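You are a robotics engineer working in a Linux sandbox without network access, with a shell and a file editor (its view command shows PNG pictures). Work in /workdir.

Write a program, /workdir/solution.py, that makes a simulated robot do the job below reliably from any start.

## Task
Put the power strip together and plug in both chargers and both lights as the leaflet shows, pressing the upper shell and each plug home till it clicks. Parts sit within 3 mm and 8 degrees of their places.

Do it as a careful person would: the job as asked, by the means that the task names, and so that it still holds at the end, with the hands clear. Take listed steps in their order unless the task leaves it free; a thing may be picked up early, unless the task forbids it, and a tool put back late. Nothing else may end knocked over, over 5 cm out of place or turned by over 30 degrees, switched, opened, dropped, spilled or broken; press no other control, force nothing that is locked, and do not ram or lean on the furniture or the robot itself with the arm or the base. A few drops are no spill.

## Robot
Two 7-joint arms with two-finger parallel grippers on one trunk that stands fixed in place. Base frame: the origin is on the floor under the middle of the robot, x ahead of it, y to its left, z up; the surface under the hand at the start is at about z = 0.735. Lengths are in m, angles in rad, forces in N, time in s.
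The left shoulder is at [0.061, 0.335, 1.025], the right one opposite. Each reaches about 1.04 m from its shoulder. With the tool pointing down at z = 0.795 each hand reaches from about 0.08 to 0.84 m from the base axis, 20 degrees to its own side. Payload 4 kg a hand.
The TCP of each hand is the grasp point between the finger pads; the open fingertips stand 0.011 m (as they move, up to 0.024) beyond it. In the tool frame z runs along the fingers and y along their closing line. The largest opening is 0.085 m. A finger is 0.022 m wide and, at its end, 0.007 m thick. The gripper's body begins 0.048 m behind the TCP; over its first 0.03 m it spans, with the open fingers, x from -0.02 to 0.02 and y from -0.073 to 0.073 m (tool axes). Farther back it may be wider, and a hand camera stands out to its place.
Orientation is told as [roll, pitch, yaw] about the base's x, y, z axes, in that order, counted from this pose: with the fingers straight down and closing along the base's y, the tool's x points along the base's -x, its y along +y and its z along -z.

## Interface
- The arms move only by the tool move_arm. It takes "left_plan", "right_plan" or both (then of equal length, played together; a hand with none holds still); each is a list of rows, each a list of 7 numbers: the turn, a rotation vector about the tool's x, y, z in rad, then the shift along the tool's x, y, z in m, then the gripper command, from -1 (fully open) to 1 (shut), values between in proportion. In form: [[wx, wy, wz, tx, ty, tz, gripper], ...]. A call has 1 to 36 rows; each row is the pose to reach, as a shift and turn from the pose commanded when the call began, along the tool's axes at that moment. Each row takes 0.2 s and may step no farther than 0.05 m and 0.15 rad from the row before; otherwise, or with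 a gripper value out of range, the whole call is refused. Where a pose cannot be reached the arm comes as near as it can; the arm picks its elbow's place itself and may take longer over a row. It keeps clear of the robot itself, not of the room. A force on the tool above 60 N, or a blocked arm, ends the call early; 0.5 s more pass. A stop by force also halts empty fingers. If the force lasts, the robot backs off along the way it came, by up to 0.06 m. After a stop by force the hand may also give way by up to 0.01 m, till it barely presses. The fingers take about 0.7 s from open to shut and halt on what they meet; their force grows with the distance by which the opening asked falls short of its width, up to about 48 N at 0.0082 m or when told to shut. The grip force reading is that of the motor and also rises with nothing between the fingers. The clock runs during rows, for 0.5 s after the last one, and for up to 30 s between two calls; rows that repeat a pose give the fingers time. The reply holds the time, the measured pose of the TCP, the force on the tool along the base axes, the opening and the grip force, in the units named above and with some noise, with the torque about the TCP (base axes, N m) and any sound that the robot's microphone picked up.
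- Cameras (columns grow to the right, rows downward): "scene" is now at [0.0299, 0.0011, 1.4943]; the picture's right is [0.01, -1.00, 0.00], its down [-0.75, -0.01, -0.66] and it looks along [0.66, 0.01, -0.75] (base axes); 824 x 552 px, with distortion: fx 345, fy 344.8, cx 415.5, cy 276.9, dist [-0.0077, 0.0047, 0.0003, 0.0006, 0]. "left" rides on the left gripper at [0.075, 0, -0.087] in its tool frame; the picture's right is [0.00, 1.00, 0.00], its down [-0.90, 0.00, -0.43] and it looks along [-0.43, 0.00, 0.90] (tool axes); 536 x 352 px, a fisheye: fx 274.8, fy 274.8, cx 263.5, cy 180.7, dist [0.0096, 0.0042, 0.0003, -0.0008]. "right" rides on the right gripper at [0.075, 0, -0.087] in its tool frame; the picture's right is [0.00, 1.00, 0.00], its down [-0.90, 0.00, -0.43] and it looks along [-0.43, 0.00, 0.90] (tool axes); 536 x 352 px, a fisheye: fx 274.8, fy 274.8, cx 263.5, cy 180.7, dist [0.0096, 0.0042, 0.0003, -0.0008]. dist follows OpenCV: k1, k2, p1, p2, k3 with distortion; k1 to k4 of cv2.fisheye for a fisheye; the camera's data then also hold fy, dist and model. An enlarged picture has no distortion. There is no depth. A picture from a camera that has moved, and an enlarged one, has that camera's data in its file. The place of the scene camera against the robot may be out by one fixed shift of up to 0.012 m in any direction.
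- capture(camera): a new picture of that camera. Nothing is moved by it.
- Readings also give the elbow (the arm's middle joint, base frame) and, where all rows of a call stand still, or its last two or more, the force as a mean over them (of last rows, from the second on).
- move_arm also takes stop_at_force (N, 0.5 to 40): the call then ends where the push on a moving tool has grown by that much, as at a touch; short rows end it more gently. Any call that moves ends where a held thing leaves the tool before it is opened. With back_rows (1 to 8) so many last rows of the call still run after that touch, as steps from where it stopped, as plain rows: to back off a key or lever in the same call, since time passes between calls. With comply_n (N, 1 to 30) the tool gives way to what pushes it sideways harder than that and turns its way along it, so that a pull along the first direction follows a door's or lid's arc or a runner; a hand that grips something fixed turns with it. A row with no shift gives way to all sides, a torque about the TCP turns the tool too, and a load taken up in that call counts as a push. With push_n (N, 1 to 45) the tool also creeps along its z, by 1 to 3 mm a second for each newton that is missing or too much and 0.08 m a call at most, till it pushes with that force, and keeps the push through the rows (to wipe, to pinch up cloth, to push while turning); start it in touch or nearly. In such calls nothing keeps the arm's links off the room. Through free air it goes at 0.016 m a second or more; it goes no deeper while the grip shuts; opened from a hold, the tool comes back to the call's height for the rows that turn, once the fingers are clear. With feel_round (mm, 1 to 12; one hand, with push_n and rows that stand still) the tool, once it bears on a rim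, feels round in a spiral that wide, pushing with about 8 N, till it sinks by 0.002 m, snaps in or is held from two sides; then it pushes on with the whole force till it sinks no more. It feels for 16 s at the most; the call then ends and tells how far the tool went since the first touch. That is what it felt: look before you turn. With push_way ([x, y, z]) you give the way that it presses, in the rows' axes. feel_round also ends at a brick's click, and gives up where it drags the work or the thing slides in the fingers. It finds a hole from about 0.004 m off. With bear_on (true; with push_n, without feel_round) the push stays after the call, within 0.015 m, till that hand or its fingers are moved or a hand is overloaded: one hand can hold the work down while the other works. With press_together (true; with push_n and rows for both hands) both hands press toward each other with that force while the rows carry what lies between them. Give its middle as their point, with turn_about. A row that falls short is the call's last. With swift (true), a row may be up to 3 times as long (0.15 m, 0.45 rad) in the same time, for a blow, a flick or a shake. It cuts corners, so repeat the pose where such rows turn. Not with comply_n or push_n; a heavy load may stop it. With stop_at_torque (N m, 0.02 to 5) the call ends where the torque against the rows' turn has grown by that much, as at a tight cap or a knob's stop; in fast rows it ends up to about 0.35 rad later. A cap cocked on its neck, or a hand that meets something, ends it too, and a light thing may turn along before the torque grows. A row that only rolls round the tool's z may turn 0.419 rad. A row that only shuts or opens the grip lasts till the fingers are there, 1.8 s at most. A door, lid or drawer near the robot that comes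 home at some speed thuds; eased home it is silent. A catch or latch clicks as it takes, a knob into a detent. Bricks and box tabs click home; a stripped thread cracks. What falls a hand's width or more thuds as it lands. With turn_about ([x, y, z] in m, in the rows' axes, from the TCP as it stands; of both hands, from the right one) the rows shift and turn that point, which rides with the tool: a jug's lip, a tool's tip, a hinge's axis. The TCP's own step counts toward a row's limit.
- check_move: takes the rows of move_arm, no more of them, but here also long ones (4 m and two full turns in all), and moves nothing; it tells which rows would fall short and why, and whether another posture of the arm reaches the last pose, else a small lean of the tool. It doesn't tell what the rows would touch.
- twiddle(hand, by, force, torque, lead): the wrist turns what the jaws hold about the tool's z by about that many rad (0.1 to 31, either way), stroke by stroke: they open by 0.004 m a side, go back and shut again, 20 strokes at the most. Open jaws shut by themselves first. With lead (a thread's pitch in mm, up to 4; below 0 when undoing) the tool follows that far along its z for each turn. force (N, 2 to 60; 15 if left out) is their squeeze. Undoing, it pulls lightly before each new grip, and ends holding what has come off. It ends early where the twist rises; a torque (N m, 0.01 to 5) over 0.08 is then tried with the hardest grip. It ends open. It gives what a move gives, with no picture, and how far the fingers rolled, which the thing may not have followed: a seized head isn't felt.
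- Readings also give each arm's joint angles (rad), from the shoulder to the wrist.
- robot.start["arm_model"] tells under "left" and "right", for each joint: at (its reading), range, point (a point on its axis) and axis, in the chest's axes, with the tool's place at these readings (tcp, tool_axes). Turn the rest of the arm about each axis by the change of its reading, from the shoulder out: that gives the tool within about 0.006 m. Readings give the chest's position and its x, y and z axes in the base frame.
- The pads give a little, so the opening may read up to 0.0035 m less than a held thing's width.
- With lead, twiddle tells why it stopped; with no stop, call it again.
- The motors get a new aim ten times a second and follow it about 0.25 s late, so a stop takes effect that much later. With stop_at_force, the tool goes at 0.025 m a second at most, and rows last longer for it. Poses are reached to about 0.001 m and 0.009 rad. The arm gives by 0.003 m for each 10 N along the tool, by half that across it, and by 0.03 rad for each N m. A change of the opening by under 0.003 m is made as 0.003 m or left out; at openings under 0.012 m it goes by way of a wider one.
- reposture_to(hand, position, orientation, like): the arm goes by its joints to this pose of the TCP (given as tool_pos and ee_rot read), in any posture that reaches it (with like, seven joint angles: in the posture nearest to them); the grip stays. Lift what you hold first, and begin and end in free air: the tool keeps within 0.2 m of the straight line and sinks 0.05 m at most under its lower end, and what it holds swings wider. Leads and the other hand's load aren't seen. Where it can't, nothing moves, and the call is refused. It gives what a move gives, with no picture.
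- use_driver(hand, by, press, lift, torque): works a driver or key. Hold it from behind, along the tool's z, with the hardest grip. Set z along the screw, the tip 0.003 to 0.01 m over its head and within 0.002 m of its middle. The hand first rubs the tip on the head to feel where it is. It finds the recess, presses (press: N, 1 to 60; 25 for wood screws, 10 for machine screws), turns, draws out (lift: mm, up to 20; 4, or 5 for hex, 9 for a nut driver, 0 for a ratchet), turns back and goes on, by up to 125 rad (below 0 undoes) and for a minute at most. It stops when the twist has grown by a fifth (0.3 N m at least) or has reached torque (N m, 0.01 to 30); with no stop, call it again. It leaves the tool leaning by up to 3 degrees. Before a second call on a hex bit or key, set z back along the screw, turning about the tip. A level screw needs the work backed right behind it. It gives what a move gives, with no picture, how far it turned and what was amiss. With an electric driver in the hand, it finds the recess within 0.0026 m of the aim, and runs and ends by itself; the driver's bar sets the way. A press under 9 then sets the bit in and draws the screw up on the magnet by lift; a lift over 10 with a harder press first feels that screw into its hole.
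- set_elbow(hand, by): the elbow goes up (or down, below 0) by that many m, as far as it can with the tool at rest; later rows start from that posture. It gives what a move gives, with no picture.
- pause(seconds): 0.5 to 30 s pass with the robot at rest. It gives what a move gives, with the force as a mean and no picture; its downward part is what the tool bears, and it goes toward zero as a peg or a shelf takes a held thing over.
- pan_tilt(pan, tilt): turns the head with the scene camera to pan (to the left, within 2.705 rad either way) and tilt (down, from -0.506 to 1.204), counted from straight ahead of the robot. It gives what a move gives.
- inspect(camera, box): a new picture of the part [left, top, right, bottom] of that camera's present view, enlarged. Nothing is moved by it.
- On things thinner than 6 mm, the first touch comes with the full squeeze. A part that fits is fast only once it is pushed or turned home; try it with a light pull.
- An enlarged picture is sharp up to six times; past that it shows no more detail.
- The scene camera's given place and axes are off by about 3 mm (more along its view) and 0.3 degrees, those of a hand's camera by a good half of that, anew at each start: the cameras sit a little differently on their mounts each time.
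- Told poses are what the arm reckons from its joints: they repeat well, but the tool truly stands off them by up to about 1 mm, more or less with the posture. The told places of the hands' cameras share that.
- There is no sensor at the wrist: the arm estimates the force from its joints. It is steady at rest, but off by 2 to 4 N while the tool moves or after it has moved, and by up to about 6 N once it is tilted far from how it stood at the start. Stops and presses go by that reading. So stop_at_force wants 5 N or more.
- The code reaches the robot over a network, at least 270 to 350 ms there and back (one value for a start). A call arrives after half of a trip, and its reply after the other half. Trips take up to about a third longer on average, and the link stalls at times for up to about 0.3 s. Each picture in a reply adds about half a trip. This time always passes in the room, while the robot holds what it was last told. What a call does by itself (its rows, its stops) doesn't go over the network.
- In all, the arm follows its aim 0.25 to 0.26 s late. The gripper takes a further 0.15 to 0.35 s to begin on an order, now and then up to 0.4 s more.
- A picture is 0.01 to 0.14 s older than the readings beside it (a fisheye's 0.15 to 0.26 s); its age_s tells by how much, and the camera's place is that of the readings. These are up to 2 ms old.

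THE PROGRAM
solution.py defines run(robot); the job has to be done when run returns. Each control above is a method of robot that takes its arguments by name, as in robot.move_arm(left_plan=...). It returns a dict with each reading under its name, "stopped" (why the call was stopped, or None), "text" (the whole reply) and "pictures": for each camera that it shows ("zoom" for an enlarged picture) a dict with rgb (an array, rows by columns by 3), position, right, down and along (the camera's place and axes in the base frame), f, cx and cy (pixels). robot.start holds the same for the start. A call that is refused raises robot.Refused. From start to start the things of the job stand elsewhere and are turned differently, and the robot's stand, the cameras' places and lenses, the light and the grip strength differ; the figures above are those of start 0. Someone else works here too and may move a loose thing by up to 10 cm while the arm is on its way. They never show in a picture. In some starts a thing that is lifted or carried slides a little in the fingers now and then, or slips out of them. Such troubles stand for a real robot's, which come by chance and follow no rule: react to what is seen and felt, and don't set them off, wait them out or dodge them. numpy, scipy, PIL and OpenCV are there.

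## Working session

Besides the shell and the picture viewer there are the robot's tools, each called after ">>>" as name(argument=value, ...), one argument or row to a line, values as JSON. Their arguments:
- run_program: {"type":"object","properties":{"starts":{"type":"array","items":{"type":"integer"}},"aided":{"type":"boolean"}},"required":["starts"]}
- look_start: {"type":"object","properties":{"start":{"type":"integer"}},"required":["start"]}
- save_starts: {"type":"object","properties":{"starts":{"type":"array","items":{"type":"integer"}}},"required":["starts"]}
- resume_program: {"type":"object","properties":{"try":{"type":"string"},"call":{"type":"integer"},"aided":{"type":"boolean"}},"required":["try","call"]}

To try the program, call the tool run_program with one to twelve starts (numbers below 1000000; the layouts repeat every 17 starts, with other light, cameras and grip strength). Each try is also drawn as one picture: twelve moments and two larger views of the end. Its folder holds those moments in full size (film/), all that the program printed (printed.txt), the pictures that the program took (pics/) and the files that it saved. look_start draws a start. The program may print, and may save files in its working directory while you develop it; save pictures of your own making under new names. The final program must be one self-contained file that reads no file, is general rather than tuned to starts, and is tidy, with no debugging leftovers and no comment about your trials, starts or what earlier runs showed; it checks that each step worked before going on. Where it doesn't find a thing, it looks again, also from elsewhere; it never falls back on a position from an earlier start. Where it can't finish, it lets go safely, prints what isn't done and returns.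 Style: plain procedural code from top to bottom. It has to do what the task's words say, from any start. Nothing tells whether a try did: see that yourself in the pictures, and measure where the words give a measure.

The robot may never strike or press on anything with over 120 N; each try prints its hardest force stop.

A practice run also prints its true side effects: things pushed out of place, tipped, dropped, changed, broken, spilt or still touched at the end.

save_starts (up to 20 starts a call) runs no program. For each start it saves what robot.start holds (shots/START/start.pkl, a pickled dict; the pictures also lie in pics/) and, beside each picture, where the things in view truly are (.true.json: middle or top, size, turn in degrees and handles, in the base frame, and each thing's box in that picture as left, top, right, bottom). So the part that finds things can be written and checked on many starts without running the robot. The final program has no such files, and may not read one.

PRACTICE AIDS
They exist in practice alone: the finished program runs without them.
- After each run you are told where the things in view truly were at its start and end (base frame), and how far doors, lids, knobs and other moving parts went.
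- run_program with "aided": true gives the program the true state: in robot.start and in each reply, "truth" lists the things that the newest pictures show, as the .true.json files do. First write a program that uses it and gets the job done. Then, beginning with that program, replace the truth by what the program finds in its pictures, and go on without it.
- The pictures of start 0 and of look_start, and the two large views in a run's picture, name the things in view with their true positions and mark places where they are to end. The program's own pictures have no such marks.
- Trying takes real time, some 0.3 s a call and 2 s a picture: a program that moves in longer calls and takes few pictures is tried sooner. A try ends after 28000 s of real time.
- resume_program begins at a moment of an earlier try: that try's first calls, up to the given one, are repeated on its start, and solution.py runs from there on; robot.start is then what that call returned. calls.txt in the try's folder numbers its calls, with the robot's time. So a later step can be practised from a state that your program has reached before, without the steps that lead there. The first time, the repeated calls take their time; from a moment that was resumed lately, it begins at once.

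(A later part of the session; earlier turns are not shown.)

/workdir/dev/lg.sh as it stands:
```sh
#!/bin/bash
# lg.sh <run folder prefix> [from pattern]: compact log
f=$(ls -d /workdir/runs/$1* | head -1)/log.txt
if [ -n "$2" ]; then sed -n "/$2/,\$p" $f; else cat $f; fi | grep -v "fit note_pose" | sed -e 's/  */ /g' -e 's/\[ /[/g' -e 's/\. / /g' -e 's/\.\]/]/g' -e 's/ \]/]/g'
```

>>> run_program(
  starts=[18,19,21,22,23,24,26,27,28,29,31,32],
  aided=true,
)

```text
start 18: the program ran to its end; ended at 619 s after 314 calls; force stops 0; side effects: none; picture: runs/017_start18/film.png
truly, at the start (base frame, m): brass contact bar middle [0.715, 0.155, 0.751], turned -90.0 degrees; brass contact bar middle [0.775, 0.155, 0.751], turned -90.0 degrees; overload breaker middle [0.58, 0.395, 0.76], turned -84.0 degrees; rocker module middle [0.59, 0.33, 0.761], turned -95.0 degrees; charging module middle [0.67, 0.385, 0.759], turned -86.0 degrees; socket insert middle [0.76, 0.38, 0.759], turned -87.0 degrees; socket insert middle [0.75, 0.3, 0.759], turned -96.0 degrees; socket insert middle [0.603, -0.155, 0.759], turned 118.0 degrees; upper shell middle [0.67, 0.465, 0.759], turned 0.0 degrees; green travel charger middle [0.78, -0.273, 0.747], turned 8.0 degrees; pink travel charger middle [0.74, -0.223, 0.756], turned -96.0 degrees; orange night light middle [0.798, -0.137, 0.759], turned -123.0 degrees; purple stick lamp middle [0.75, 0.005, 0.777], turned -90.0 degrees; lower shell middle [0.61, 0.14, 0.75], turned -90.0 degrees; blue work board middle [0.67, 0.14, 0.748], turned -90.0 degrees
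truly, at the end (base frame, m): brass contact bar middle [0.6, 0.127, 0.755], turned -90.0 degrees; brass contact bar middle [0.619, 0.128, 0.755], turned -90.0 degrees; overload breaker middle [0.61, 0.244, 0.764], turned -90.0 degrees; rocker module middle [0.61, 0.217, 0.765], turned -90.0 degrees; charging module middle [0.609, 0.033, 0.763], turned -90.0 degrees; socket insert middle [0.61, 0.176, 0.763], turned -90.0 degrees; socket insert middle [0.61, 0.128, 0.763], turned -90.0 degrees; socket insert middle [0.61, 0.08, 0.763], turned 90.0 degrees; upper shell middle [0.61, 0.14, 0.763], turned -90.0 degrees; green travel charger middle [0.611, 0.176, 0.791], turned 90.0 degrees; pink travel charger middle [0.611, 0.128, 0.791], turned -90.0 degrees; orange night light middle [0.61, 0.08, 0.793], turned -90.0 degrees; purple stick lamp middle [0.61, 0.033, 0.797], turned -90.0 degrees
Trouble: the socket insert slipped out of the fingers
The power strip is together and all four plugs have clicked home.

start 19: the program ran to its end; ended at 545 s after 274 calls; force stops 0; side effects: none; picture: runs/017_start19/film.png
truly, at the start (base frame, m): brass contact bar middle [0.715, 0.055, 0.751], turned -90.0 degrees; brass contact bar middle [0.775, 0.055, 0.751], turned -90.0 degrees; overload breaker middle [0.58, 0.295, 0.76], turned -84.0 degrees; rocker module middle [0.59, 0.23, 0.761], turned -95.0 degrees; charging module middle [0.67, 0.285, 0.759], turned -86.0 degrees; socket insert middle [0.76, 0.28, 0.759], turned -87.0 degrees; socket insert middle [0.75, 0.2, 0.759], turned -96.0 degrees; socket insert middle [0.628, -0.292, 0.759], turned 28.0 degrees; upper shell middle [0.67, 0.365, 0.759], turned 0.0 degrees; green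 travel charger middle [0.877, -0.3, 0.747], turned -65.0 degrees; pink travel charger middle [0.802, -0.352, 0.747], turned -39.0 degrees; orange night light middle [0.549, -0.25, 0.759], turned 118.0 degrees; purple stick lamp middle [0.75, -0.095, 0.777], turned -90.0 degrees; lower shell middle [0.61, 0.04, 0.75], turned -90.0 degrees; blue work board middle [0.67, 0.04, 0.748], turned -90.0 degrees
truly, at the end (base frame, m): brass contact bar middle [0.6, 0.027, 0.755], turned -90.0 degrees; brass contact bar middle [0.619, 0.027, 0.755], turned -90.0 degrees; overload breaker middle [0.61, 0.143, 0.764], turned -90.0 degrees; rocker module middle [0.609, 0.116, 0.765], turned -90.0 degrees; charging module middle [0.609, -0.069, 0.763], turned -90.0 degrees; socket insert middle [0.61, 0.075, 0.763], turned -90.0 degrees; socket insert middle [0.61, 0.027, 0.763], turned -90.0 degrees; socket insert middle [0.61, -0.02, 0.763], turned 90.0 degrees; upper shell middle [0.609, 0.039, 0.763], turned -90.0 degrees; green travel charger middle [0.61, 0.075, 0.791], turned 90.0 degrees; pink travel charger middle [0.611, 0.027, 0.791], turned -90.0 degrees; orange night light middle [0.61, -0.021, 0.793], turned -90.0 degrees; purple stick lamp middle [0.609, -0.069, 0.798], turned -90.0 degrees
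The power strip is together and all four plugs have clicked home.

start 21: the program ran to its end; ended at 587 s after 301 calls; force stops 0; side effects: none; picture: runs/017_start21/film.png
truly, at the start (base frame, m): brass contact bar middle [0.715, 0.155, 0.751], turned -90.0 degrees; brass contact bar middle [0.775, 0.155, 0.751], turned -90.0 degrees; overload breaker middle [0.58, 0.395, 0.76], turned -84.0 degrees; rocker module middle [0.59, 0.33, 0.761], turned -95.0 degrees; charging module middle [0.67, 0.385, 0.759], turned -86.0 degrees; socket insert middle [0.76, 0.38, 0.759], turned -87.0 degrees; socket insert middle [0.75, 0.3, 0.759], turned -96.0 degrees; socket insert middle [0.61, -0.075, 0.759], turned -82.0 degrees; upper shell middle [0.67, 0.465, 0.759], turned 0.0 degrees; green travel charger middle [0.775, -0.256, 0.75], turned -90.0 degrees; pink travel charger middle [0.837, -0.192, 0.753], turned 0.0 degrees; orange night light middle [0.622, -0.161, 0.759], turned -28.0 degrees; purple stick lamp middle [0.75, 0.005, 0.777], turned -90.0 degrees; lower shell middle [0.61, 0.14, 0.75], turned -90.0 degrees; blue work board middle [0.67, 0.14, 0.748], turned -90.0 degrees; teal pyjama shorts middle [0.737, 0.216, 0.635], its own corners (two of the hem, then the upper outer ends) [[0.499, 0.533, 0.639], [0.499, -0.102, 0.639], [0.979, 0.018, 0.639], [0.978, 0.411, 0.644]], the middle of its top edge [0.979, 0.216, 0.635], 100% lying open
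truly, at the end (base frame, m): brass contact bar middle [0.6, 0.127, 0.755], turned -90.0 degrees; brass contact bar middle [0.619, 0.128, 0.755], turned -90.0 degrees; overload breaker middle [0.61, 0.244, 0.764], turned -90.0 degrees; rocker module middle [0.61, 0.216, 0.765], turned -90.0 degrees; charging module middle [0.609, 0.032, 0.763], turned -90.0 degrees; socket insert middle [0.61, 0.176, 0.763], turned -90.0 degrees; socket insert middle [0.61, 0.127, 0.763], turned -90.0 degrees; socket insert middle [0.61, 0.08, 0.763], turned -90.0 degrees; upper shell middle [0.61, 0.14, 0.763], turned -90.0 degrees; green travel charger middle [0.611, 0.176, 0.791], turned -90.0 degrees; pink travel charger middle [0.611, 0.128, 0.792], turned -90.0 degrees; orange night light middle [0.611, 0.08, 0.793], turned -90.0 degrees; purple stick lamp middle [0.609, 0.032, 0.797], turned -91.0 degrees
Trouble: the upper shell isn't where it was
The power strip is together and all four plugs have clicked home.

start 22: the program ran to its end; ended at 558 s after 275 calls; force stops 0; side effects: none; picture: runs/017_start22/film.png
truly, at the start (base frame, m): brass contact bar middle [0.715, 0.055, 0.751], turned -90.0 degrees; brass contact bar middle [0.775, 0.055, 0.751], turned -90.0 degrees; overload breaker middle [0.58, 0.295, 0.76], turned -84.0 degrees; rocker module middle [0.59, 0.23, 0.761], turned -95.0 degrees; charging module middle [0.67, 0.285, 0.759], turned -86.0 degrees; socket insert middle [0.76, 0.28, 0.759], turned -87.0 degrees; socket insert middle [0.75, 0.2, 0.759], turned -96.0 degrees; socket insert middle [0.579, -0.259, 0.759], turned -12.0 degrees; upper shell middle [0.67, 0.365, 0.759], turned 0.0 degrees; green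 travel charger middle [0.65, -0.246, 0.756], turned -71.0 degrees; pink travel charger middle [0.861, -0.218, 0.747], turned -86.0 degrees; orange night light middle [0.733, -0.246, 0.775], turned 42.0 degrees; purple stick lamp middle [0.75, -0.095, 0.777], turned -90.0 degrees; lower shell middle [0.61, 0.04, 0.75], turned -90.0 degrees; blue work board middle [0.67, 0.04, 0.748], turned -90.0 degrees
truly, at the end (base frame, m): brass contact bar middle [0.601, 0.028, 0.755], turned -90.0 degrees; brass contact bar middle [0.62, 0.029, 0.755], turned -90.0 degrees; overload breaker middle [0.611, 0.144, 0.764], turned -90.0 degrees; rocker module middle [0.611, 0.117, 0.765], turned -90.0 degrees; charging module middle [0.61, -0.068, 0.763], turned -90.0 degrees; socket insert middle [0.611, 0.076, 0.763], turned -90.0 degrees; socket insert middle [0.61, 0.028, 0.763], turned -90.0 degrees; socket insert middle [0.611, -0.02, 0.763], turned 90.0 degrees; upper shell middle [0.61, 0.04, 0.763], turned -90.0 degrees; green travel charger middle [0.612, 0.076, 0.791], turned -90.0 degrees; pink travel charger middle [0.611, 0.028, 0.791], turned -90.0 degrees; orange night light middle [0.612, -0.02, 0.792], turned 90.0 degrees; purple stick lamp middle [0.61, -0.068, 0.798], turned -90.0 degrees
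The power strip is together and all four plugs have clicked home.

start 23: the program ran to its end; ended at 557 s after 280 calls; force stops 0; side effects: none; picture: runs/017_start23/film.png
truly, at the start (base frame, m): brass contact bar middle [0.715, 0.005, 0.751], turned -90.0 degrees; brass contact bar middle [0.775, 0.005, 0.751], turned -90.0 degrees; overload breaker middle [0.58, 0.245, 0.76], turned -84.0 degrees; rocker module middle [0.59, 0.18, 0.761], turned -95.0 degrees; charging module middle [0.67, 0.235, 0.759], turned -86.0 degrees; socket insert middle [0.76, 0.23, 0.759], turned -87.0 degrees; socket insert middle [0.75, 0.15, 0.759], turned -96.0 degrees; socket insert middle [0.863, -0.413, 0.75], turned 130.0 degrees; upper shell middle [0.67, 0.315, 0.759], turned 0.0 degrees; green travel charger middle [0.688, -0.299, 0.756], turned -49.0 degrees; pink travel charger middle [0.845, -0.277, 0.75], turned 1.0 degrees; orange night light middle [0.654, -0.359, 0.759], turned 103.0 degrees; purple stick lamp middle [0.75, -0.145, 0.777], turned -90.0 degrees; lower shell middle [0.61, -0.01, 0.75], turned -90.0 degrees; blue work board middle [0.67, -0.01, 0.748], turned -90.0 degrees; teal pyjama shorts middle [0.735, 0.07, 0.635], its own corners (two of the hem, then the upper outer ends) [[0.497, 0.387, 0.639], [0.497, -0.248, 0.639], [0.977, -0.129, 0.639], [0.976, 0.264, 0.644]], the middle of its top edge [0.977, 0.07, 0.635], 100% lying open
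truly, at the end (base frame, m): brass contact bar middle [0.601, -0.025, 0.755], turned -90.0 degrees; brass contact bar middle [0.62, -0.024, 0.755], turned -90.0 degrees; overload breaker middle [0.611, 0.094, 0.764], turned -90.0 degrees; rocker module middle [0.611, 0.067, 0.765], turned -90.0 degrees; charging module middle [0.61, -0.118, 0.763], turned -90.0 degrees; socket insert middle [0.611, 0.026, 0.763], turned -90.0 degrees; socket insert middle [0.611, -0.022, 0.763], turned -90.0 degrees; socket insert middle [0.611, -0.07, 0.763], turned 90.0 degrees; upper shell middle [0.61, -0.01, 0.763], turned -90.0 degrees; green travel charger middle [0.612, 0.026, 0.791], turned 90.0 degrees; pink travel charger middle [0.612, -0.022, 0.791], turned -90.0 degrees; orange night light middle [0.612, -0.07, 0.793], turned -90.0 degrees; purple stick lamp middle [0.61, -0.118, 0.798], turned -90.0 degrees
The power strip is together and all four plugs have clicked home.

start 24: the program ran to its end; ended at 538 s after 275 calls; force stops 0; side effects: none; picture: runs/017_start24/film.png
truly, at the start (base frame, m): brass contact bar middle [0.715, 0.055, 0.751], turned -90.0 degrees; brass contact bar middle [0.775, 0.055, 0.751], turned -90.0 degrees; overload breaker middle [0.58, 0.295, 0.76], turned -84.0 degrees; rocker module middle [0.59, 0.23, 0.761], turned -95.0 degrees; charging module middle [0.67, 0.285, 0.759], turned -86.0 degrees; socket insert middle [0.76, 0.28, 0.759], turned -87.0 degrees; socket insert middle [0.75, 0.2, 0.759], turned -96.0 degrees; socket insert middle [0.8, -0.343, 0.754], turned -179.0 degrees; upper shell middle [0.67, 0.365, 0.759], turned 0.0 degrees; green travel charger middle [0.623, -0.268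, 0.756], turned 75.0 degrees; pink travel charger middle [0.686, -0.235, 0.756], turned -98.0 degrees; orange night light middle [0.714, -0.326, 0.759], turned 91.0 degrees; purple stick lamp middle [0.75, -0.095, 0.777], turned -90.0 degrees; lower shell middle [0.61, 0.04, 0.75], turned -90.0 degrees; blue work board middle [0.67, 0.04, 0.748], turned -90.0 degrees
truly, at the end (base frame, m): brass contact bar middle [0.6, 0.027, 0.755], turned -90.0 degrees; brass contact bar middle [0.619, 0.028, 0.755], turned -90.0 degrees; overload breaker middle [0.61, 0.144, 0.764], turned -90.0 degrees; rocker module middle [0.61, 0.117, 0.765], turned -90.0 degrees; charging module middle [0.609, -0.068, 0.763], turned -90.0 degrees; socket insert middle [0.61, 0.076, 0.763], turned -90.0 degrees; socket insert middle [0.61, 0.028, 0.763], turned -90.0 degrees; socket insert middle [0.609, -0.02, 0.763], turned -90.0 degrees; upper shell middle [0.61, 0.04, 0.763], turned -90.0 degrees; green travel charger middle [0.611, 0.076, 0.791], turned -90.0 degrees; pink travel charger middle [0.61, 0.028, 0.791], turned -90.0 degrees; orange night light middle [0.61, -0.02, 0.793], turned -90.0 degrees; purple stick lamp middle [0.609, -0.068, 0.797], turned -90.0 degrees
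The power strip is together and all four plugs have clicked home.

start 26: the program ran to its end; ended at 1101 s after 579 calls; force stops 0; side effects: none; picture: runs/017_start26/film.png
truly, at the start (base frame, m): brass contact bar middle [0.715, 0.055, 0.751], turned -90.0 degrees; brass contact bar middle [0.775, 0.055, 0.751], turned -90.0 degrees; overload breaker middle [0.58, 0.295, 0.76], turned -84.0 degrees; rocker module middle [0.59, 0.23, 0.761], turned -95.0 degrees; charging module middle [0.67, 0.285, 0.759], turned -86.0 degrees; socket insert middle [0.76, 0.28, 0.759], turned -87.0 degrees; socket insert middle [0.75, 0.2, 0.759], turned -96.0 degrees; socket insert middle [0.61, -0.175, 0.759], turned -82.0 degrees; upper shell middle [0.67, 0.365, 0.759], turned 0.0 degrees; green travel charger middle [0.654, -0.279, 0.756], turned 32.0 degrees; pink travel charger middle [0.793, -0.368, 0.747], turned -106.0 degrees; orange night light middle [0.81, -0.274, 0.759], turned 50.0 degrees; purple stick lamp middle [0.75, -0.095, 0.777], turned -90.0 degrees; lower shell middle [0.61, 0.04, 0.75], turned -90.0 degrees; blue work board middle [0.67, 0.04, 0.748], turned -90.0 degrees
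truly, at the end (base frame, m): brass contact bar middle [0.601, 0.026, 0.755], turned -90.0 degrees; brass contact bar middle [0.62, 0.027, 0.755], turned -90.0 degrees; overload breaker middle [0.611, 0.142, 0.764], turned -90.0 degrees; rocker module middle [0.611, 0.116, 0.765], turned -90.0 degrees; charging module middle [0.614, -0.069, 0.767], turned -92.0 degrees; socket insert middle [0.61, 0.075, 0.763], turned -90.0 degrees; socket insert middle [0.611, 0.027, 0.763], turned -90.0 degrees; socket insert middle [0.523, -0.026, 0.76], turned -85.0 degrees; upper shell middle [0.569, 0.012, 0.774], turned 95.0 degrees; green travel charger middle [0.655, -0.28, 0.756], turned 90.0 degrees; pink travel charger middle [0.793, -0.368, 0.747], turned -106.0 degrees; orange night light middle [0.81, -0.274, 0.759], turned 50.0 degrees; purple stick lamp middle [0.751, -0.096, 0.777], turned -90.0 degrees
Trouble: there is no way to grip the upper shell
Trouble: the upper shell doesn't go into its seat
Trouble: there is no way to grip the upper shell
Trouble: the fingers didn't close squarely on the upper shell
Trouble: the fingers didn't close squarely on the upper shell
Trouble: the fingers didn't close squarely on the upper shell
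Trouble: the fingers didn't close squarely on the upper shell
Not done: upper shell, green charger, pink charger, night light, stick lamp.

start 27: the program ran to its end; ended at 591 s after 289 calls; force stops 0; side effects: none; picture: runs/017_start27/film.png
truly, at the start (base frame, m): brass contact bar middle [0.715, 0.105, 0.751], turned -90.0 degrees; brass contact bar middle [0.775, 0.105, 0.751], turned -90.0 degrees; overload breaker middle [0.58, 0.345, 0.76], turned -84.0 degrees; rocker module middle [0.59, 0.28, 0.761], turned -95.0 degrees; charging module middle [0.67, 0.335, 0.759], turned -86.0 degrees; socket insert middle [0.76, 0.33, 0.759], turned -87.0 degrees; socket insert middle [0.75, 0.25, 0.759], turned -96.0 degrees; socket insert middle [0.646, -0.279, 0.759], turned -123.0 degrees; upper shell middle [0.67, 0.415, 0.759], turned 0.0 degrees; green travel charger middle [0.792, -0.252, 0.756], turned -100.0 degrees; pink travel charger middle [0.616, -0.209, 0.756], turned -99.0 degrees; orange night light middle [0.736, -0.269, 0.759], turned -69.0 degrees; purple stick lamp middle [0.75, -0.045, 0.777], turned -90.0 degrees; lower shell middle [0.61, 0.09, 0.75], turned -90.0 degrees; blue work board middle [0.67, 0.09, 0.748], turned -90.0 degrees
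truly, at the end (base frame, m): brass contact bar middle [0.6, 0.078, 0.755], turned -90.0 degrees; brass contact bar middle [0.619, 0.08, 0.755], turned -90.0 degrees; overload breaker middle [0.61, 0.194, 0.764], turned -90.0 degrees; rocker module middle [0.609, 0.167, 0.765], turned -90.0 degrees; charging module middle [0.609, -0.018, 0.763], turned -90.0 degrees; socket insert middle [0.61, 0.126, 0.763], turned -90.0 degrees; socket insert middle [0.61, 0.078, 0.763], turned -90.0 degrees; socket insert middle [0.61, 0.031, 0.763], turned -90.0 degrees; upper shell middle [0.61, 0.091, 0.763], turned -90.0 degrees; green travel charger middle [0.61, 0.127, 0.791], turned 90.0 degrees; pink travel charger middle [0.61, 0.079, 0.791], turned -90.0 degrees; orange night light middle [0.611, 0.031, 0.793], turned -90.0 degrees; purple stick lamp middle [0.609, -0.018, 0.798], turned -90.0 degrees
The power strip is together and all four plugs have clicked home.

start 28: the program ran to its end; ended at 581 s after 288 calls; force stops 0; side effects: none; picture: runs/017_start28/film.png
truly, at the start (base frame, m): brass contact bar middle [0.715, 0.055, 0.751], turned -90.0 degrees; brass contact bar middle [0.775, 0.055, 0.751], turned -90.0 degrees; overload breaker middle [0.58, 0.295, 0.76], turned -84.0 degrees; rocker module middle [0.59, 0.23, 0.761], turned -95.0 degrees; charging module middle [0.67, 0.285, 0.759], turned -86.0 degrees; socket insert middle [0.76, 0.28, 0.759], turned -87.0 degrees; socket insert middle [0.75, 0.2, 0.759], turned -96.0 degrees; socket insert middle [0.576, -0.252, 0.759], turned 119.0 degrees; upper shell middle [0.67, 0.365, 0.759], turned 0.0 degrees; green travel charger middle [0.765, -0.359, 0.747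], turned -137.0 degrees; pink travel charger middle [0.847, -0.243, 0.747], turned -78.0 degrees; orange night light middle [0.646, -0.308, 0.759], turned -112.0 degrees; purple stick lamp middle [0.75, -0.095, 0.777], turned -90.0 degrees; lower shell middle [0.61, 0.04, 0.75], turned -90.0 degrees; blue work board middle [0.67, 0.04, 0.748], turned -90.0 degrees; teal pyjama shorts middle [0.735, 0.12, 0.635], its own corners (two of the hem, then the upper outer ends) [[0.497, 0.437, 0.639], [0.497, -0.198, 0.639], [0.977, -0.079, 0.639], [0.976, 0.314, 0.644]], the middle of its top edge [0.977, 0.12, 0.635], 100% lying open
truly, at the end (base frame, m): brass contact bar middle [0.6, 0.028, 0.755], turned -90.0 degrees; brass contact bar middle [0.619, 0.028, 0.755], turned -90.0 degrees; overload breaker middle [0.61, 0.144, 0.764], turned -90.0 degrees; rocker module middle [0.609, 0.117, 0.765], turned -90.0 degrees; charging module middle [0.609, -0.068, 0.763], turned -90.0 degrees; socket insert middle [0.61, 0.076, 0.763], turned -90.0 degrees; socket insert middle [0.61, 0.029, 0.763], turned -90.0 degrees; socket insert middle [0.61, -0.02, 0.763], turned 90.0 degrees; upper shell middle [0.609, 0.04, 0.763], turned -90.0 degrees; green travel charger middle [0.611, 0.076, 0.791], turned 90.0 degrees; pink travel charger middle [0.611, 0.028, 0.79], turned -90.0 degrees; orange night light middle [0.611, -0.02, 0.794], turned -90.0 degrees; purple stick lamp middle [0.609, -0.068, 0.798], turned -90.0 degrees
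The power strip is together and all four plugs have clicked home.

start 29: the program ran to its end; ended at 700 s after 354 calls; force stops 0; side effects: none; picture: runs/017_start29/film.png
truly, at the start (base frame, m): brass contact bar middle [0.715, 0.055, 0.751], turned -90.0 degrees; brass contact bar middle [0.775, 0.055, 0.751], turned -90.0 degrees; overload breaker middle [0.58, 0.295, 0.76], turned -84.0 degrees; rocker module middle [0.59, 0.23, 0.761], turned -95.0 degrees; charging module middle [0.67, 0.285, 0.759], turned -86.0 degrees; socket insert middle [0.76, 0.28, 0.759], turned -87.0 degrees; socket insert middle [0.75, 0.2, 0.759], turned -96.0 degrees; socket insert middle [0.66, -0.314, 0.759], turned -82.0 degrees; upper shell middle [0.67, 0.365, 0.759], turned 0.0 degrees; green travel charger middle [0.796, -0.244, 0.756], turned -95.0 degrees; pink travel charger middle [0.714, -0.31, 0.756], turned -50.0 degrees; orange night light middle [0.668, -0.23, 0.759], turned 5.0 degrees; purple stick lamp middle [0.75, -0.095, 0.777], turned -90.0 degrees; lower shell middle [0.61, 0.04, 0.75], turned -90.0 degrees; blue work board middle [0.67, 0.04, 0.748], turned -90.0 degrees
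truly, at the end (base frame, m): brass contact bar middle [0.6, 0.028, 0.755], turned -90.0 degrees; brass contact bar middle [0.619, 0.028, 0.755], turned -90.0 degrees; overload breaker middle [0.61, 0.145, 0.764], turned -90.0 degrees; rocker module middle [0.609, 0.118, 0.765], turned -90.0 degrees; charging module middle [0.609, -0.068, 0.763], turned -90.0 degrees; socket insert middle [0.61, 0.076, 0.763], turned -90.0 degrees; socket insert middle [0.61, 0.029, 0.763], turned -90.0 degrees; socket insert middle [0.61, -0.019, 0.763], turned -90.0 degrees; upper shell middle [0.609, 0.041, 0.763], turned -90.0 degrees; green travel charger middle [0.609, 0.077, 0.791], turned 90.0 degrees; pink travel charger middle [0.611, 0.029, 0.79], turned -90.0 degrees; orange night light middle [0.61, -0.019, 0.793], turned -90.0 degrees; purple stick lamp middle [0.609, -0.068, 0.797], turned -90.0 degrees
The power strip is together and all four plugs have clicked home.

start 31: the program ran to its end; ended at 583 s after 295 calls; force stops 0; side effects: none; picture: runs/017_start31/film.png
truly, at the start (base frame, m): brass contact bar middle [0.715, 0.055, 0.751], turned -90.0 degrees; brass contact bar middle [0.775, 0.055, 0.751], turned -90.0 degrees; overload breaker middle [0.58, 0.295, 0.76], turned -84.0 degrees; rocker module middle [0.59, 0.23, 0.761], turned -95.0 degrees; charging module middle [0.67, 0.285, 0.759], turned -86.0 degrees; socket insert middle [0.76, 0.28, 0.759], turned -87.0 degrees; socket insert middle [0.75, 0.2, 0.759], turned -96.0 degrees; socket insert middle [0.532, -0.238, 0.759], turned -18.0 degrees; upper shell middle [0.67, 0.365, 0.759], turned 0.0 degrees; green travel charger middle [0.7, -0.255, 0.756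], turned 37.0 degrees; pink travel charger middle [0.827, -0.264, 0.755], turned 0.0 degrees; orange night light middle [0.643, -0.28, 0.759], turned 123.0 degrees; purple stick lamp middle [0.75, -0.095, 0.777], turned -90.0 degrees; lower shell middle [0.61, 0.04, 0.75], turned -90.0 degrees; blue work board middle [0.67, 0.04, 0.748], turned -90.0 degrees
truly, at the end (base frame, m): brass contact bar middle [0.6, 0.028, 0.755], turned -90.0 degrees; brass contact bar middle [0.619, 0.028, 0.755], turned -90.0 degrees; overload breaker middle [0.61, 0.144, 0.764], turned -90.0 degrees; rocker module middle [0.61, 0.117, 0.765], turned -90.0 degrees; charging module middle [0.61, -0.068, 0.763], turned -90.0 degrees; socket insert middle [0.61, 0.076, 0.763], turned -90.0 degrees; socket insert middle [0.61, 0.028, 0.763], turned -90.0 degrees; socket insert middle [0.61, -0.02, 0.763], turned -90.0 degrees; upper shell middle [0.61, 0.04, 0.763], turned -90.0 degrees; green travel charger middle [0.611, 0.076, 0.791], turned 90.0 degrees; pink travel charger middle [0.61, 0.028, 0.791], turned -90.0 degrees; orange night light middle [0.611, -0.02, 0.792], turned -90.0 degrees; purple stick lamp middle [0.61, -0.068, 0.797], turned -90.0 degrees
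The power strip is together and all four plugs have clicked home.

start 32: the program ran to its end; ended at 535 s after 272 calls; force stops 0; side effects: none; picture: runs/017_start32/film.png
truly, at the start (base frame, m): brass contact bar middle [0.715, 0.055, 0.751], turned -90.0 degrees; brass contact bar middle [0.775, 0.055, 0.751], turned -90.0 degrees; overload breaker middle [0.58, 0.295, 0.76], turned -84.0 degrees; rocker module middle [0.59, 0.23, 0.761], turned -95.0 degrees; charging module middle [0.67, 0.285, 0.759], turned -86.0 degrees; socket insert middle [0.76, 0.28, 0.759], turned -87.0 degrees; socket insert middle [0.75, 0.2, 0.759], turned -96.0 degrees; socket insert middle [0.61, -0.175, 0.759], turned -82.0 degrees; upper shell middle [0.67, 0.365, 0.759], turned 0.0 degrees; green travel charger middle [0.552, -0.255, 0.756], turned -89.0 degrees; pink travel charger middle [0.604, -0.255, 0.756], turned 148.0 degrees; orange night light middle [0.852, -0.263, 0.75], turned -117.0 degrees; purple stick lamp middle [0.75, -0.095, 0.777], turned -90.0 degrees; lower shell middle [0.61, 0.04, 0.75], turned -90.0 degrees; blue work board middle [0.67, 0.04, 0.748], turned -90.0 degrees
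truly, at the end (base frame, m): brass contact bar middle [0.6, 0.027, 0.755], turned -90.0 degrees; brass contact bar middle [0.619, 0.028, 0.755], turned -90.0 degrees; overload breaker middle [0.61, 0.144, 0.764], turned -90.0 degrees; rocker module middle [0.609, 0.117, 0.765], turned -90.0 degrees; charging module middle [0.609, -0.068, 0.763], turned -90.0 degrees; socket insert middle [0.61, 0.076, 0.763], turned -90.0 degrees; socket insert middle [0.609, 0.028, 0.763], turned -90.0 degrees; socket insert middle [0.61, -0.02, 0.763], turned -90.0 degrees; upper shell middle [0.609, 0.04, 0.763], turned -90.0 degrees; green travel charger middle [0.611, 0.076, 0.792], turned -90.0 degrees; pink travel charger middle [0.61, 0.028, 0.791], turned -90.0 degrees; orange night light middle [0.611, -0.02, 0.793], turned -90.0 degrees; purple stick lamp middle [0.609, -0.068, 0.798], turned -90.0 degrees
The power strip is together and all four plugs have clicked home.
```

```bash
cd /workdir; dev/lg.sh 017_start26 | grep -n "^==\|PRINT\|PLAN\|SURVEY\|LOOK\|LOAD\|DOUBT" | sed -n '/== upper shell/,$p' | cut -c1-170 | head -70
```

```text
257:== upper shell (call 154)
258: PLAN upper shell l worth 1.3 w54/68 tip [0 0 12] pick yaw 180 lean 0 r618 place yaw 90 lean 0 r630 1.6s
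263: LOOK upper shell True [587.7 288.2 739.6] tilt 180 /0 err [-81.3 -11.8 -19.4] flat 1.5s
264: PLAN upper shell None 13.9s
265:PRINT Trouble: there is no way to grip the upper shell
267:== upper shell (call 158)
272: LOOK upper shell True [692.9 300.9 758.8] tilt 0 /0 err [23.9 0.9 -0.2] flat 1.7s
273: PLAN upper shell l worth 0.2 w54/68 tip [0 0 12] pick yaw 180 lean 5L r668 place yaw 270 lean 5L r616 0.6s
278: LOOK upper shell True [691.7 300.6 759] tilt 0 /0 err [22.7 0.6 0] flat 0.3s
287: LOAD [560.4 40.1 817.1] tilt 0 /0 err [-0.6 24.1 0.1] None
302: LOAD [560.1 40.4 816.9] tilt 6 /6 err [0.1 24.4 2.9] None
316: LOAD [559.6 40.4 816.7] tilt 6 /6 err [-0.4 24.4 2.7] None
330: LOAD [560.1 40.1 816.3] tilt 6 /5 err [0.1 24.1 2.3] None
350:== upper shell (call 218)
355: LOOK upper shell True [615.1 45.6 762.7] tilt 7 /1 err [4.1 27.6 -5.3] 0.7s
356: PLAN upper shell l worth -0.2 w54/68 tip [0 0 15] pick yaw 89 lean 7 r597 place yaw 90 lean 0 r630 0.6s
361: LOOK upper shell True [611 43 769] tilt 0 /1 err [0 25 1] 1.7s
370: LOAD [560.4 39.9 817.1] tilt 1 /1 err [0.4 24.9 1.1] None
384: LOAD [560.5 41.4 815.9] tilt 6 /6 err [0.5 25.4 2.9] None
398: LOAD [560.2 40.7 816] tilt 6 /5 err [0.2 25.7 2] None
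412: LOAD [559.9 40.1 816.8] tilt 4 /4 err [-0.1 25.1 1.8] None
431:== upper shell (call 276)
436: LOOK upper shell True [611 42.2 767.5] tilt 0 /1 err [1 25.2 -0.5] 0.7s
437: PLAN upper shell l worth 1.2 w54/68 tip [0 0 12] pick yaw 90 lean 0 r630 place yaw 90 lean 0 r630 0.8s
442: LOOK upper shell True [610.7 41.4 770.1] tilt 0 /1 err [0.7 24.4 2.1] 2.2s
451: LOAD [560.6 40.7 814.8] tilt 1 /1 err [0.6 25.7 0.8] None
465: LOAD [560.4 41.1 816.6] tilt 6 /5 err [0.4 26.1 2.6] None
479: LOAD [560.3 40.2 816.6] tilt 6 /6 err [0.3 25.2 2.6] None
493: LOAD [560.7 40.4 817] tilt 6 /6 err [-0.3 25.4 2] None
512:== upper shell (call 334)
517: LOOK upper shell True [611.5 42.1 766.3] tilt 0 /1 err [0.5 25.1 -1.7] 0.8s
518: PLAN upper shell l worth 1.2 w54/68 tip [0 0 12] pick yaw 90 lean 0 r630 place yaw 90 lean 0 r630 0.7s
523: LOOK upper shell True [611 42.4 768.9] tilt 0 /1 err [0 25.4 0.9] 2.4s
532: LOAD [560.1 40.4 816.4] tilt 1 /1 err [0.1 25.4 0.4] None
547: LOAD [560.1 40.5 816.6] tilt 6 /6 err [0.1 25.5 2.6] None
561: LOAD [560.1 40.1 816.1] tilt 5 /5 err [0.1 25.1 2.1] None
576: LOAD [559.9 40.2 817.4] tilt 6 /6 err [-0.1 25.2 2.4] None
595:== upper shell (call 394)
600: LOOK upper shell True [613.9 43.8 755.1] tilt 0 /1 err [2.9 26.8 -12.9] 0.8s
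601: PLAN upper shell l worth -0.5 w54/68 tip [0 0 18] pick yaw 89 lean 0 r631 place yaw 90 lean 0 r630 0.4s
606: LOOK upper shell True [613.8 44.7 754.1] tilt 0 /1 err [2.8 27.7 -13.9] 2.6s
615: LOAD [560 37.1 830.6] tilt 1 /1 err [0 25.1 0.6] None
629: LOAD [559.9 39.9 816.5] tilt 5 /5 err [-0.1 24.9 2.5] None
643: LOAD [560 39.8 815.8] tilt 4 /4 err [-0 25.8 0.8] None
658: LOAD [560.2 39.6 816.2] tilt 5 /5 err [0.2 25.6 2.2] None
679:== upper shell (call 455)
684: LOOK upper shell True [612.5 41.9 767.1] tilt 0 /1 err [1.5 24.9 -0.9] 0.9s
686: PLAN upper shell r worth 1.2 w54/68 tip [0 0 12] pick yaw -91 lean 0 r673 place yaw -90 lean 0 r670 0.9s
691: LOOK upper shell True [611.6 41.1 769.1] tilt 2 /1 err [0.6 24.1 1.1] 3.6s
700: LOAD [560.7 39.3 816.9] tilt 0 /0 err [0.7 23.3 -0.1] None
715: LOAD [560.2 40 816.1] tilt 5 /5 err [0.2 23 2.1] None
730: LOAD [560.4 40.6 816.5] tilt 5 /5 err [0.4 23.6 2.5] None
745: LOAD [560.1 40.9 816.1] tilt 6 /5 err [0.1 23.9 2.1] None
760: LOAD [560.3 40.2 816.6] tilt 5 /5 err [0.3 24.2 2.6] None
774: LOAD [559.5 40.3 818.1] tilt 3 /3 err [-0.5 24.3 2.1] None
779:PRINT Trouble: the upper shell doesn't go into its seat
786:== upper shell (call 530)
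791: LOOK upper shell True [567.3 13.8 771.5] tilt 95 /39 err [-15.7 -0.2 -6.5] 2.2s
792: PLAN upper shell None 0.2s
793:PRINT Trouble: there is no way to grip the upper shell
795:== upper shell (call 533)
800: LOOK upper shell True [583.1 15.5 774] tilt 3 /39 err [0.1 1.5 -4] 2.4s
802: PLAN upper shell r worth -1.5 w54/68 tip [0 0 24] pick yaw -262 lean 3 r650 place yaw -90 lean 0 r671 0.5s
807: LOOK upper shell True [583.9 14.8 781.1] tilt 2 /39 err [0.9 0.8 3.1] 1.4s
812:PRINT Trouble: the fingers didn't close squarely on the upper shell
815:== upper shell (call 545)
816: PLAN upper shell l worth -0.4 w54/68 tip [0 0 18] pick yaw 98 lean 13L r668 place yaw 270 lean 15L r594 0.6s
821: LOOK upper shell True [581.5 15.1 774.4] tilt 0 /44 err [1.5 2.1 -1.6] flat 1.5s
823: PLAN upper shell r worth -1.4 w54/68 tip [0 0 21] pick yaw -263 lean 0 r635 place yaw -90 lean 0 r670 0.6s
828: LOOK upper shell True [581.3 14.2 777.3] tilt 0 /44 err [1.3 1.2 1.3] flat 0.4s
```

View /workdir/runs/017_start26/film.png

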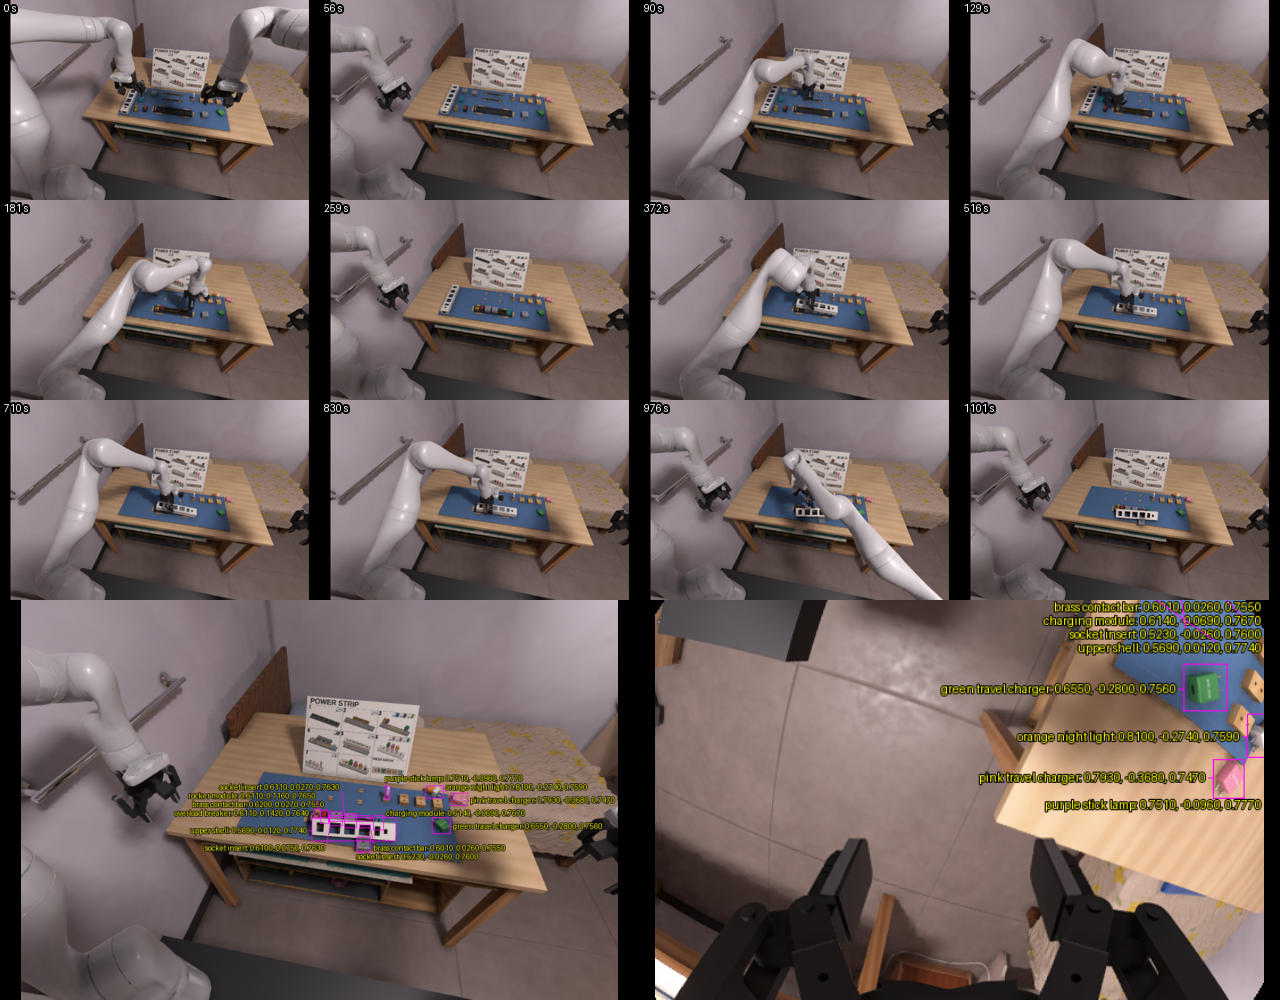

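```bash
cd /workdir && dev/lg.sh 017_start26 | sed -n '257,300p' | cut -c1-170; dev/lg.sh 017_start21 | grep -A22 "== upper shell" | cut -c1-170 | head -40
```

```text
== upper shell (call 154)
 PLAN upper shell l worth 1.3 w54/68 tip [0 0 12] pick yaw 180 lean 0 r618 place yaw 90 lean 0 r630 1.6s
 #156 t296 l [672.4 364.6 821] e [0.5 -0.3 -0.2] [2 2 -4] F [-2 0 1] w68.4 0N 
 #157 pic 45 left f 340 look_closely
 fit judge upper shell d [0.1 -3 0.6] deg [0.7 0.4 -0.3] sc 0.01 sup -160
 fit judge upper shell d [0.1 -6.2 1.6] deg [-0 -0.7 0.2] sc 0.13 sup -38
 LOOK upper shell True [587.7 288.2 739.6] tilt 180 /0 err [-81.3 -11.8 -19.4] flat 1.5s
 PLAN upper shell None 13.9s
PRINT Trouble: there is no way to grip the upper shell
 #158 t316 l [379.8 479.8 1000.5] e [-0.2 -0.2 0.5] [3 2 1] F [0 -1 -1] w68.4 0N 
== upper shell (call 158)
 #159 t319 l [586.4 280.9 822.5] e [0.2 -0.8 -0.3] [-2 1 -2] F [-1 -1 0] w85.2 0N 
 #160 pic 46 left f 274 look_closely
 fit judge upper shell d [0.3 1.1 -2.4] deg [-1.6 1.6 2.7] sc 0.03 sup -130
 fit judge upper shell d [-0.8 1.1 1] deg [-0.9 0.3 1.1] sc 0.02 sup -177
 LOOK upper shell True [692.9 300.9 758.8] tilt 0 /0 err [23.9 0.9 -0.2] flat 1.7s
 PLAN upper shell l worth 0.2 w54/68 tip [0 0 12] pick yaw 180 lean 5L r668 place yaw 270 lean 5L r616 0.6s
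 #162 t327 l [694.6 300.5 821.1] e [-0.1 -0.4 -0.1] [-2 -1 1] F [0 -1 0] w68.4 0N 
 #163 pic 47 left f 352 look_closely
 fit judge upper shell d [-1 -0.4 0.5] deg [-0.4 -0.3 -0] sc 0.51 sup 414
 fit judge upper shell d [0 -0 0.9] deg [0 0.5 -0] sc 0.59 sup 225
 LOOK upper shell True [691.7 300.6 759] tilt 0 /0 err [22.7 0.6 0] flat 0.3s
 #164 t329 l [693.8 300 808.3] e [0.3 -0.5 0.4] [-2 -1 0] F [1 -1 0] w68.4 0N 
 #165 t331 l [693.5 300.7 777.1] e [0 0.2 0.7] [-2 -1 0] F [0 -1 1] w68.4 0N 8.0 
 #166 t332 l [693.4 300.7 777.2] e [-0.1 0.2 0.8] [0 -1 1] F [-1 -1 0] w54.0 39N 
 #167 t334 l [693.9 301 827] e [0.4 0.5 0.8] [-2 -1 1] F [-1 -2 -1] w54.0 39N 
 #168 t339 l [560.3 41.8 835.1] e [0.2 0.3 0.2] [-1 -2 -5] F [-1 0 0] w54.0 39N 
 #169 pic 48 left f 314 look_at_load
 fit look_at_load upper shell d [-0 0.1 0.2] deg [0.1 0.1 0.1] sc 0.48 sup 299
 fit look_at_load upper shell d [-0 0.1 0.2] deg [0.1 0.1 0.1] sc 0.48 sup 299
 LOAD [560.4 40.1 817.1] tilt 0 /0 err [-0.6 24.1 0.1] None
 #170 pic 49 left f 178 arm_error
 fit arm_error JIG d [-0.2 0.5 0.1] deg [0 0 -0] sc 0.51 sup 50
 #171 t342 l [610.3 42.4 835] e [0.4 0.4 0.1] [1 -3 -2] F [-2 -2 0] w54.0 38N 
 #172 t344 l [609.9 42.4 818.4] e [0 0.4 -0.4] [2 -1 -3] F [-1 0 1] w54.0 39N 8.0 
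 #173 t348 l [610.7 41.3 796.1] e [0.8 -0.7 18.3] [4 1 -2] F [-2 -1 1] w54.0 38N 8.0 STOP row 17 (left hand): touch; the 
 #174 t350 l [610.3 41.4 796] e [0.4 -0.8 4.2] [3 -1 -3] F [-2 0 6] w54.0 40N 
 #175 t351 l [610.1 41.5 795.7] e [0.2 -1 6.2] [3 -1 3] F [-2 -1 8] w54.0 39N 
 #176 t353 l [610.8 41.2 795.7] e [1 -1.4 7.6] [-1 -1 -1] F [-3 -1 12] w54.0 40N 
 #177 t354 l [609.7 41.9 796.1] e [-0.2 -0.1 0.4] [1 -1 5] F [0 -2 1] w54.0 39N 
 #178 t355 l [609.7 41.6 823.9] e [-0.2 -0.4 -0.3] [4 -1 4] F [1 -2 -2] w54.0 39N 
 #179 t357 l [560.1 41.2 834.6] e [0 -0.3 -0.1] [1 4 3] F [0 -1 0] w54.0 39N 
 #180 pic 50 left f 313 look_at_load
 fit look_at_load upper shell d [-0.9 0 0.2] deg [0.1 6 -0.1] sc 0.48 sup 329
== upper shell (call 154)
 PLAN upper shell l worth 1.3 w54/68 tip [0 0 12] pick yaw 180 lean 0 r631 place yaw 90 lean 0 r589 1.3s
 #156 t283 l [671.9 464.3 821.4] e [0.3 -0.5 0.2] [4 0 -1] F [0 1 1] w68.5 0N 
 #157 pic 45 left f 341 look_closely
 fit judge upper shell d [0.1 -0 0] deg [0.1 0.4 -0.4] sc 0.01 sup -171
 fit judge upper shell d [0 0 -0] deg [0.1 0 -0.1] sc 0.03 sup -100
 LOOK upper shell False [671.6 464.8 758.7] tilt 0 /0 err [-18.4 89.8 -0.3] flat 1.0s
PRINT Trouble: the upper shell isn't where it was
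 #158 t288 l [379.5 479.7 999.8] e [-0.5 -0.3 -0.2] [-1 -3 -1] F [1 -1 0] w68.5 0N 
== upper shell (call 158)
 #159 pic 46 scene f 1335 scene_views
 #160 pic 47 scene f 1235 scene_views
 SURVEY upper shell [691.7 375.3 758.7] tilt 0 /0 err [1.7 0.3 -0.3] flat
 SURVEYED 2.1s
 PLAN upper shell l worth 1.3 w54/68 tip [0 0 12] pick yaw 177 lean 0 r639 place yaw 90 lean 0 r589 0.4s
 #162 t296 l [692 375.5 821.4] e [0.2 0.2 0.2] [2 -2 -2] F [1 0 1] w68.5 0N 
 #163 pic 48 left f 340 look_closely
 fit judge upper shell d [-2.1 0.2 0.6] deg [-0 -0.2 -0.4] sc 0.77 sup 713
 fit judge upper shell d [1.5 -0.1 0.9] deg [-0 -0 0] sc 0.81 sup 345
 LOOK upper shell True [689.7 375.6 759.1] tilt 0 /0 err [-0.3 0.6 0.1] flat 0.3s
 #164 t298 l [689.9 375.2 808.1] e [0.3 -0.4 0] [2 -2 3] F [0 0 2] w68.5 0N 
 #165 t301 l [689.5 375.6 776.4] e [-0.1 0 -0.2] [2 0 5] F [1 0 1] w68.5 0N 8.0 
 #166 t302 l [689.5 375.6 776.9] e [-0.1 0 0.3] [0 0 -3] F [0 0 2] w54.4 32N 
 #167 t304 l [689.7 375.7 824.2] e [0.1 0.1 0.1] [1 -2 -5] F [0 -1 0] w54.4 31N 
 #168 t308 l [560.2 139.7 834.9] e [0.2 -0.3 0.3] [2 4 6] F [0 -1 0] w54.4 32N 
 #169 pic 49 left f 324 look_at_load
 fit look_at_load upper shell d [0.3 -0.2 0.6] deg [-0.2 -0.1 -0] sc 0.63 sup 388
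 fit look_at_load upper shell d [0.3 -0.2 0.6] deg [-0.2 -0.1 -0] sc 0.63 sup 389
 LOAD [560.3 139.9 817.7] tilt 0 /0 err [0.3 0.9 0.7] None
 #170 pic 50 left f 251 arm_error
 fit arm_error JIG d [-0.4 -0.7 0.3] deg [-0 -0 -0.3] sc 0.47 sup 102
 #171 t311 l [610.6 139.4 835] e [0.7 0 0.4] [-4 0 0] F [1 -1 -1] w54.4 32N 
```

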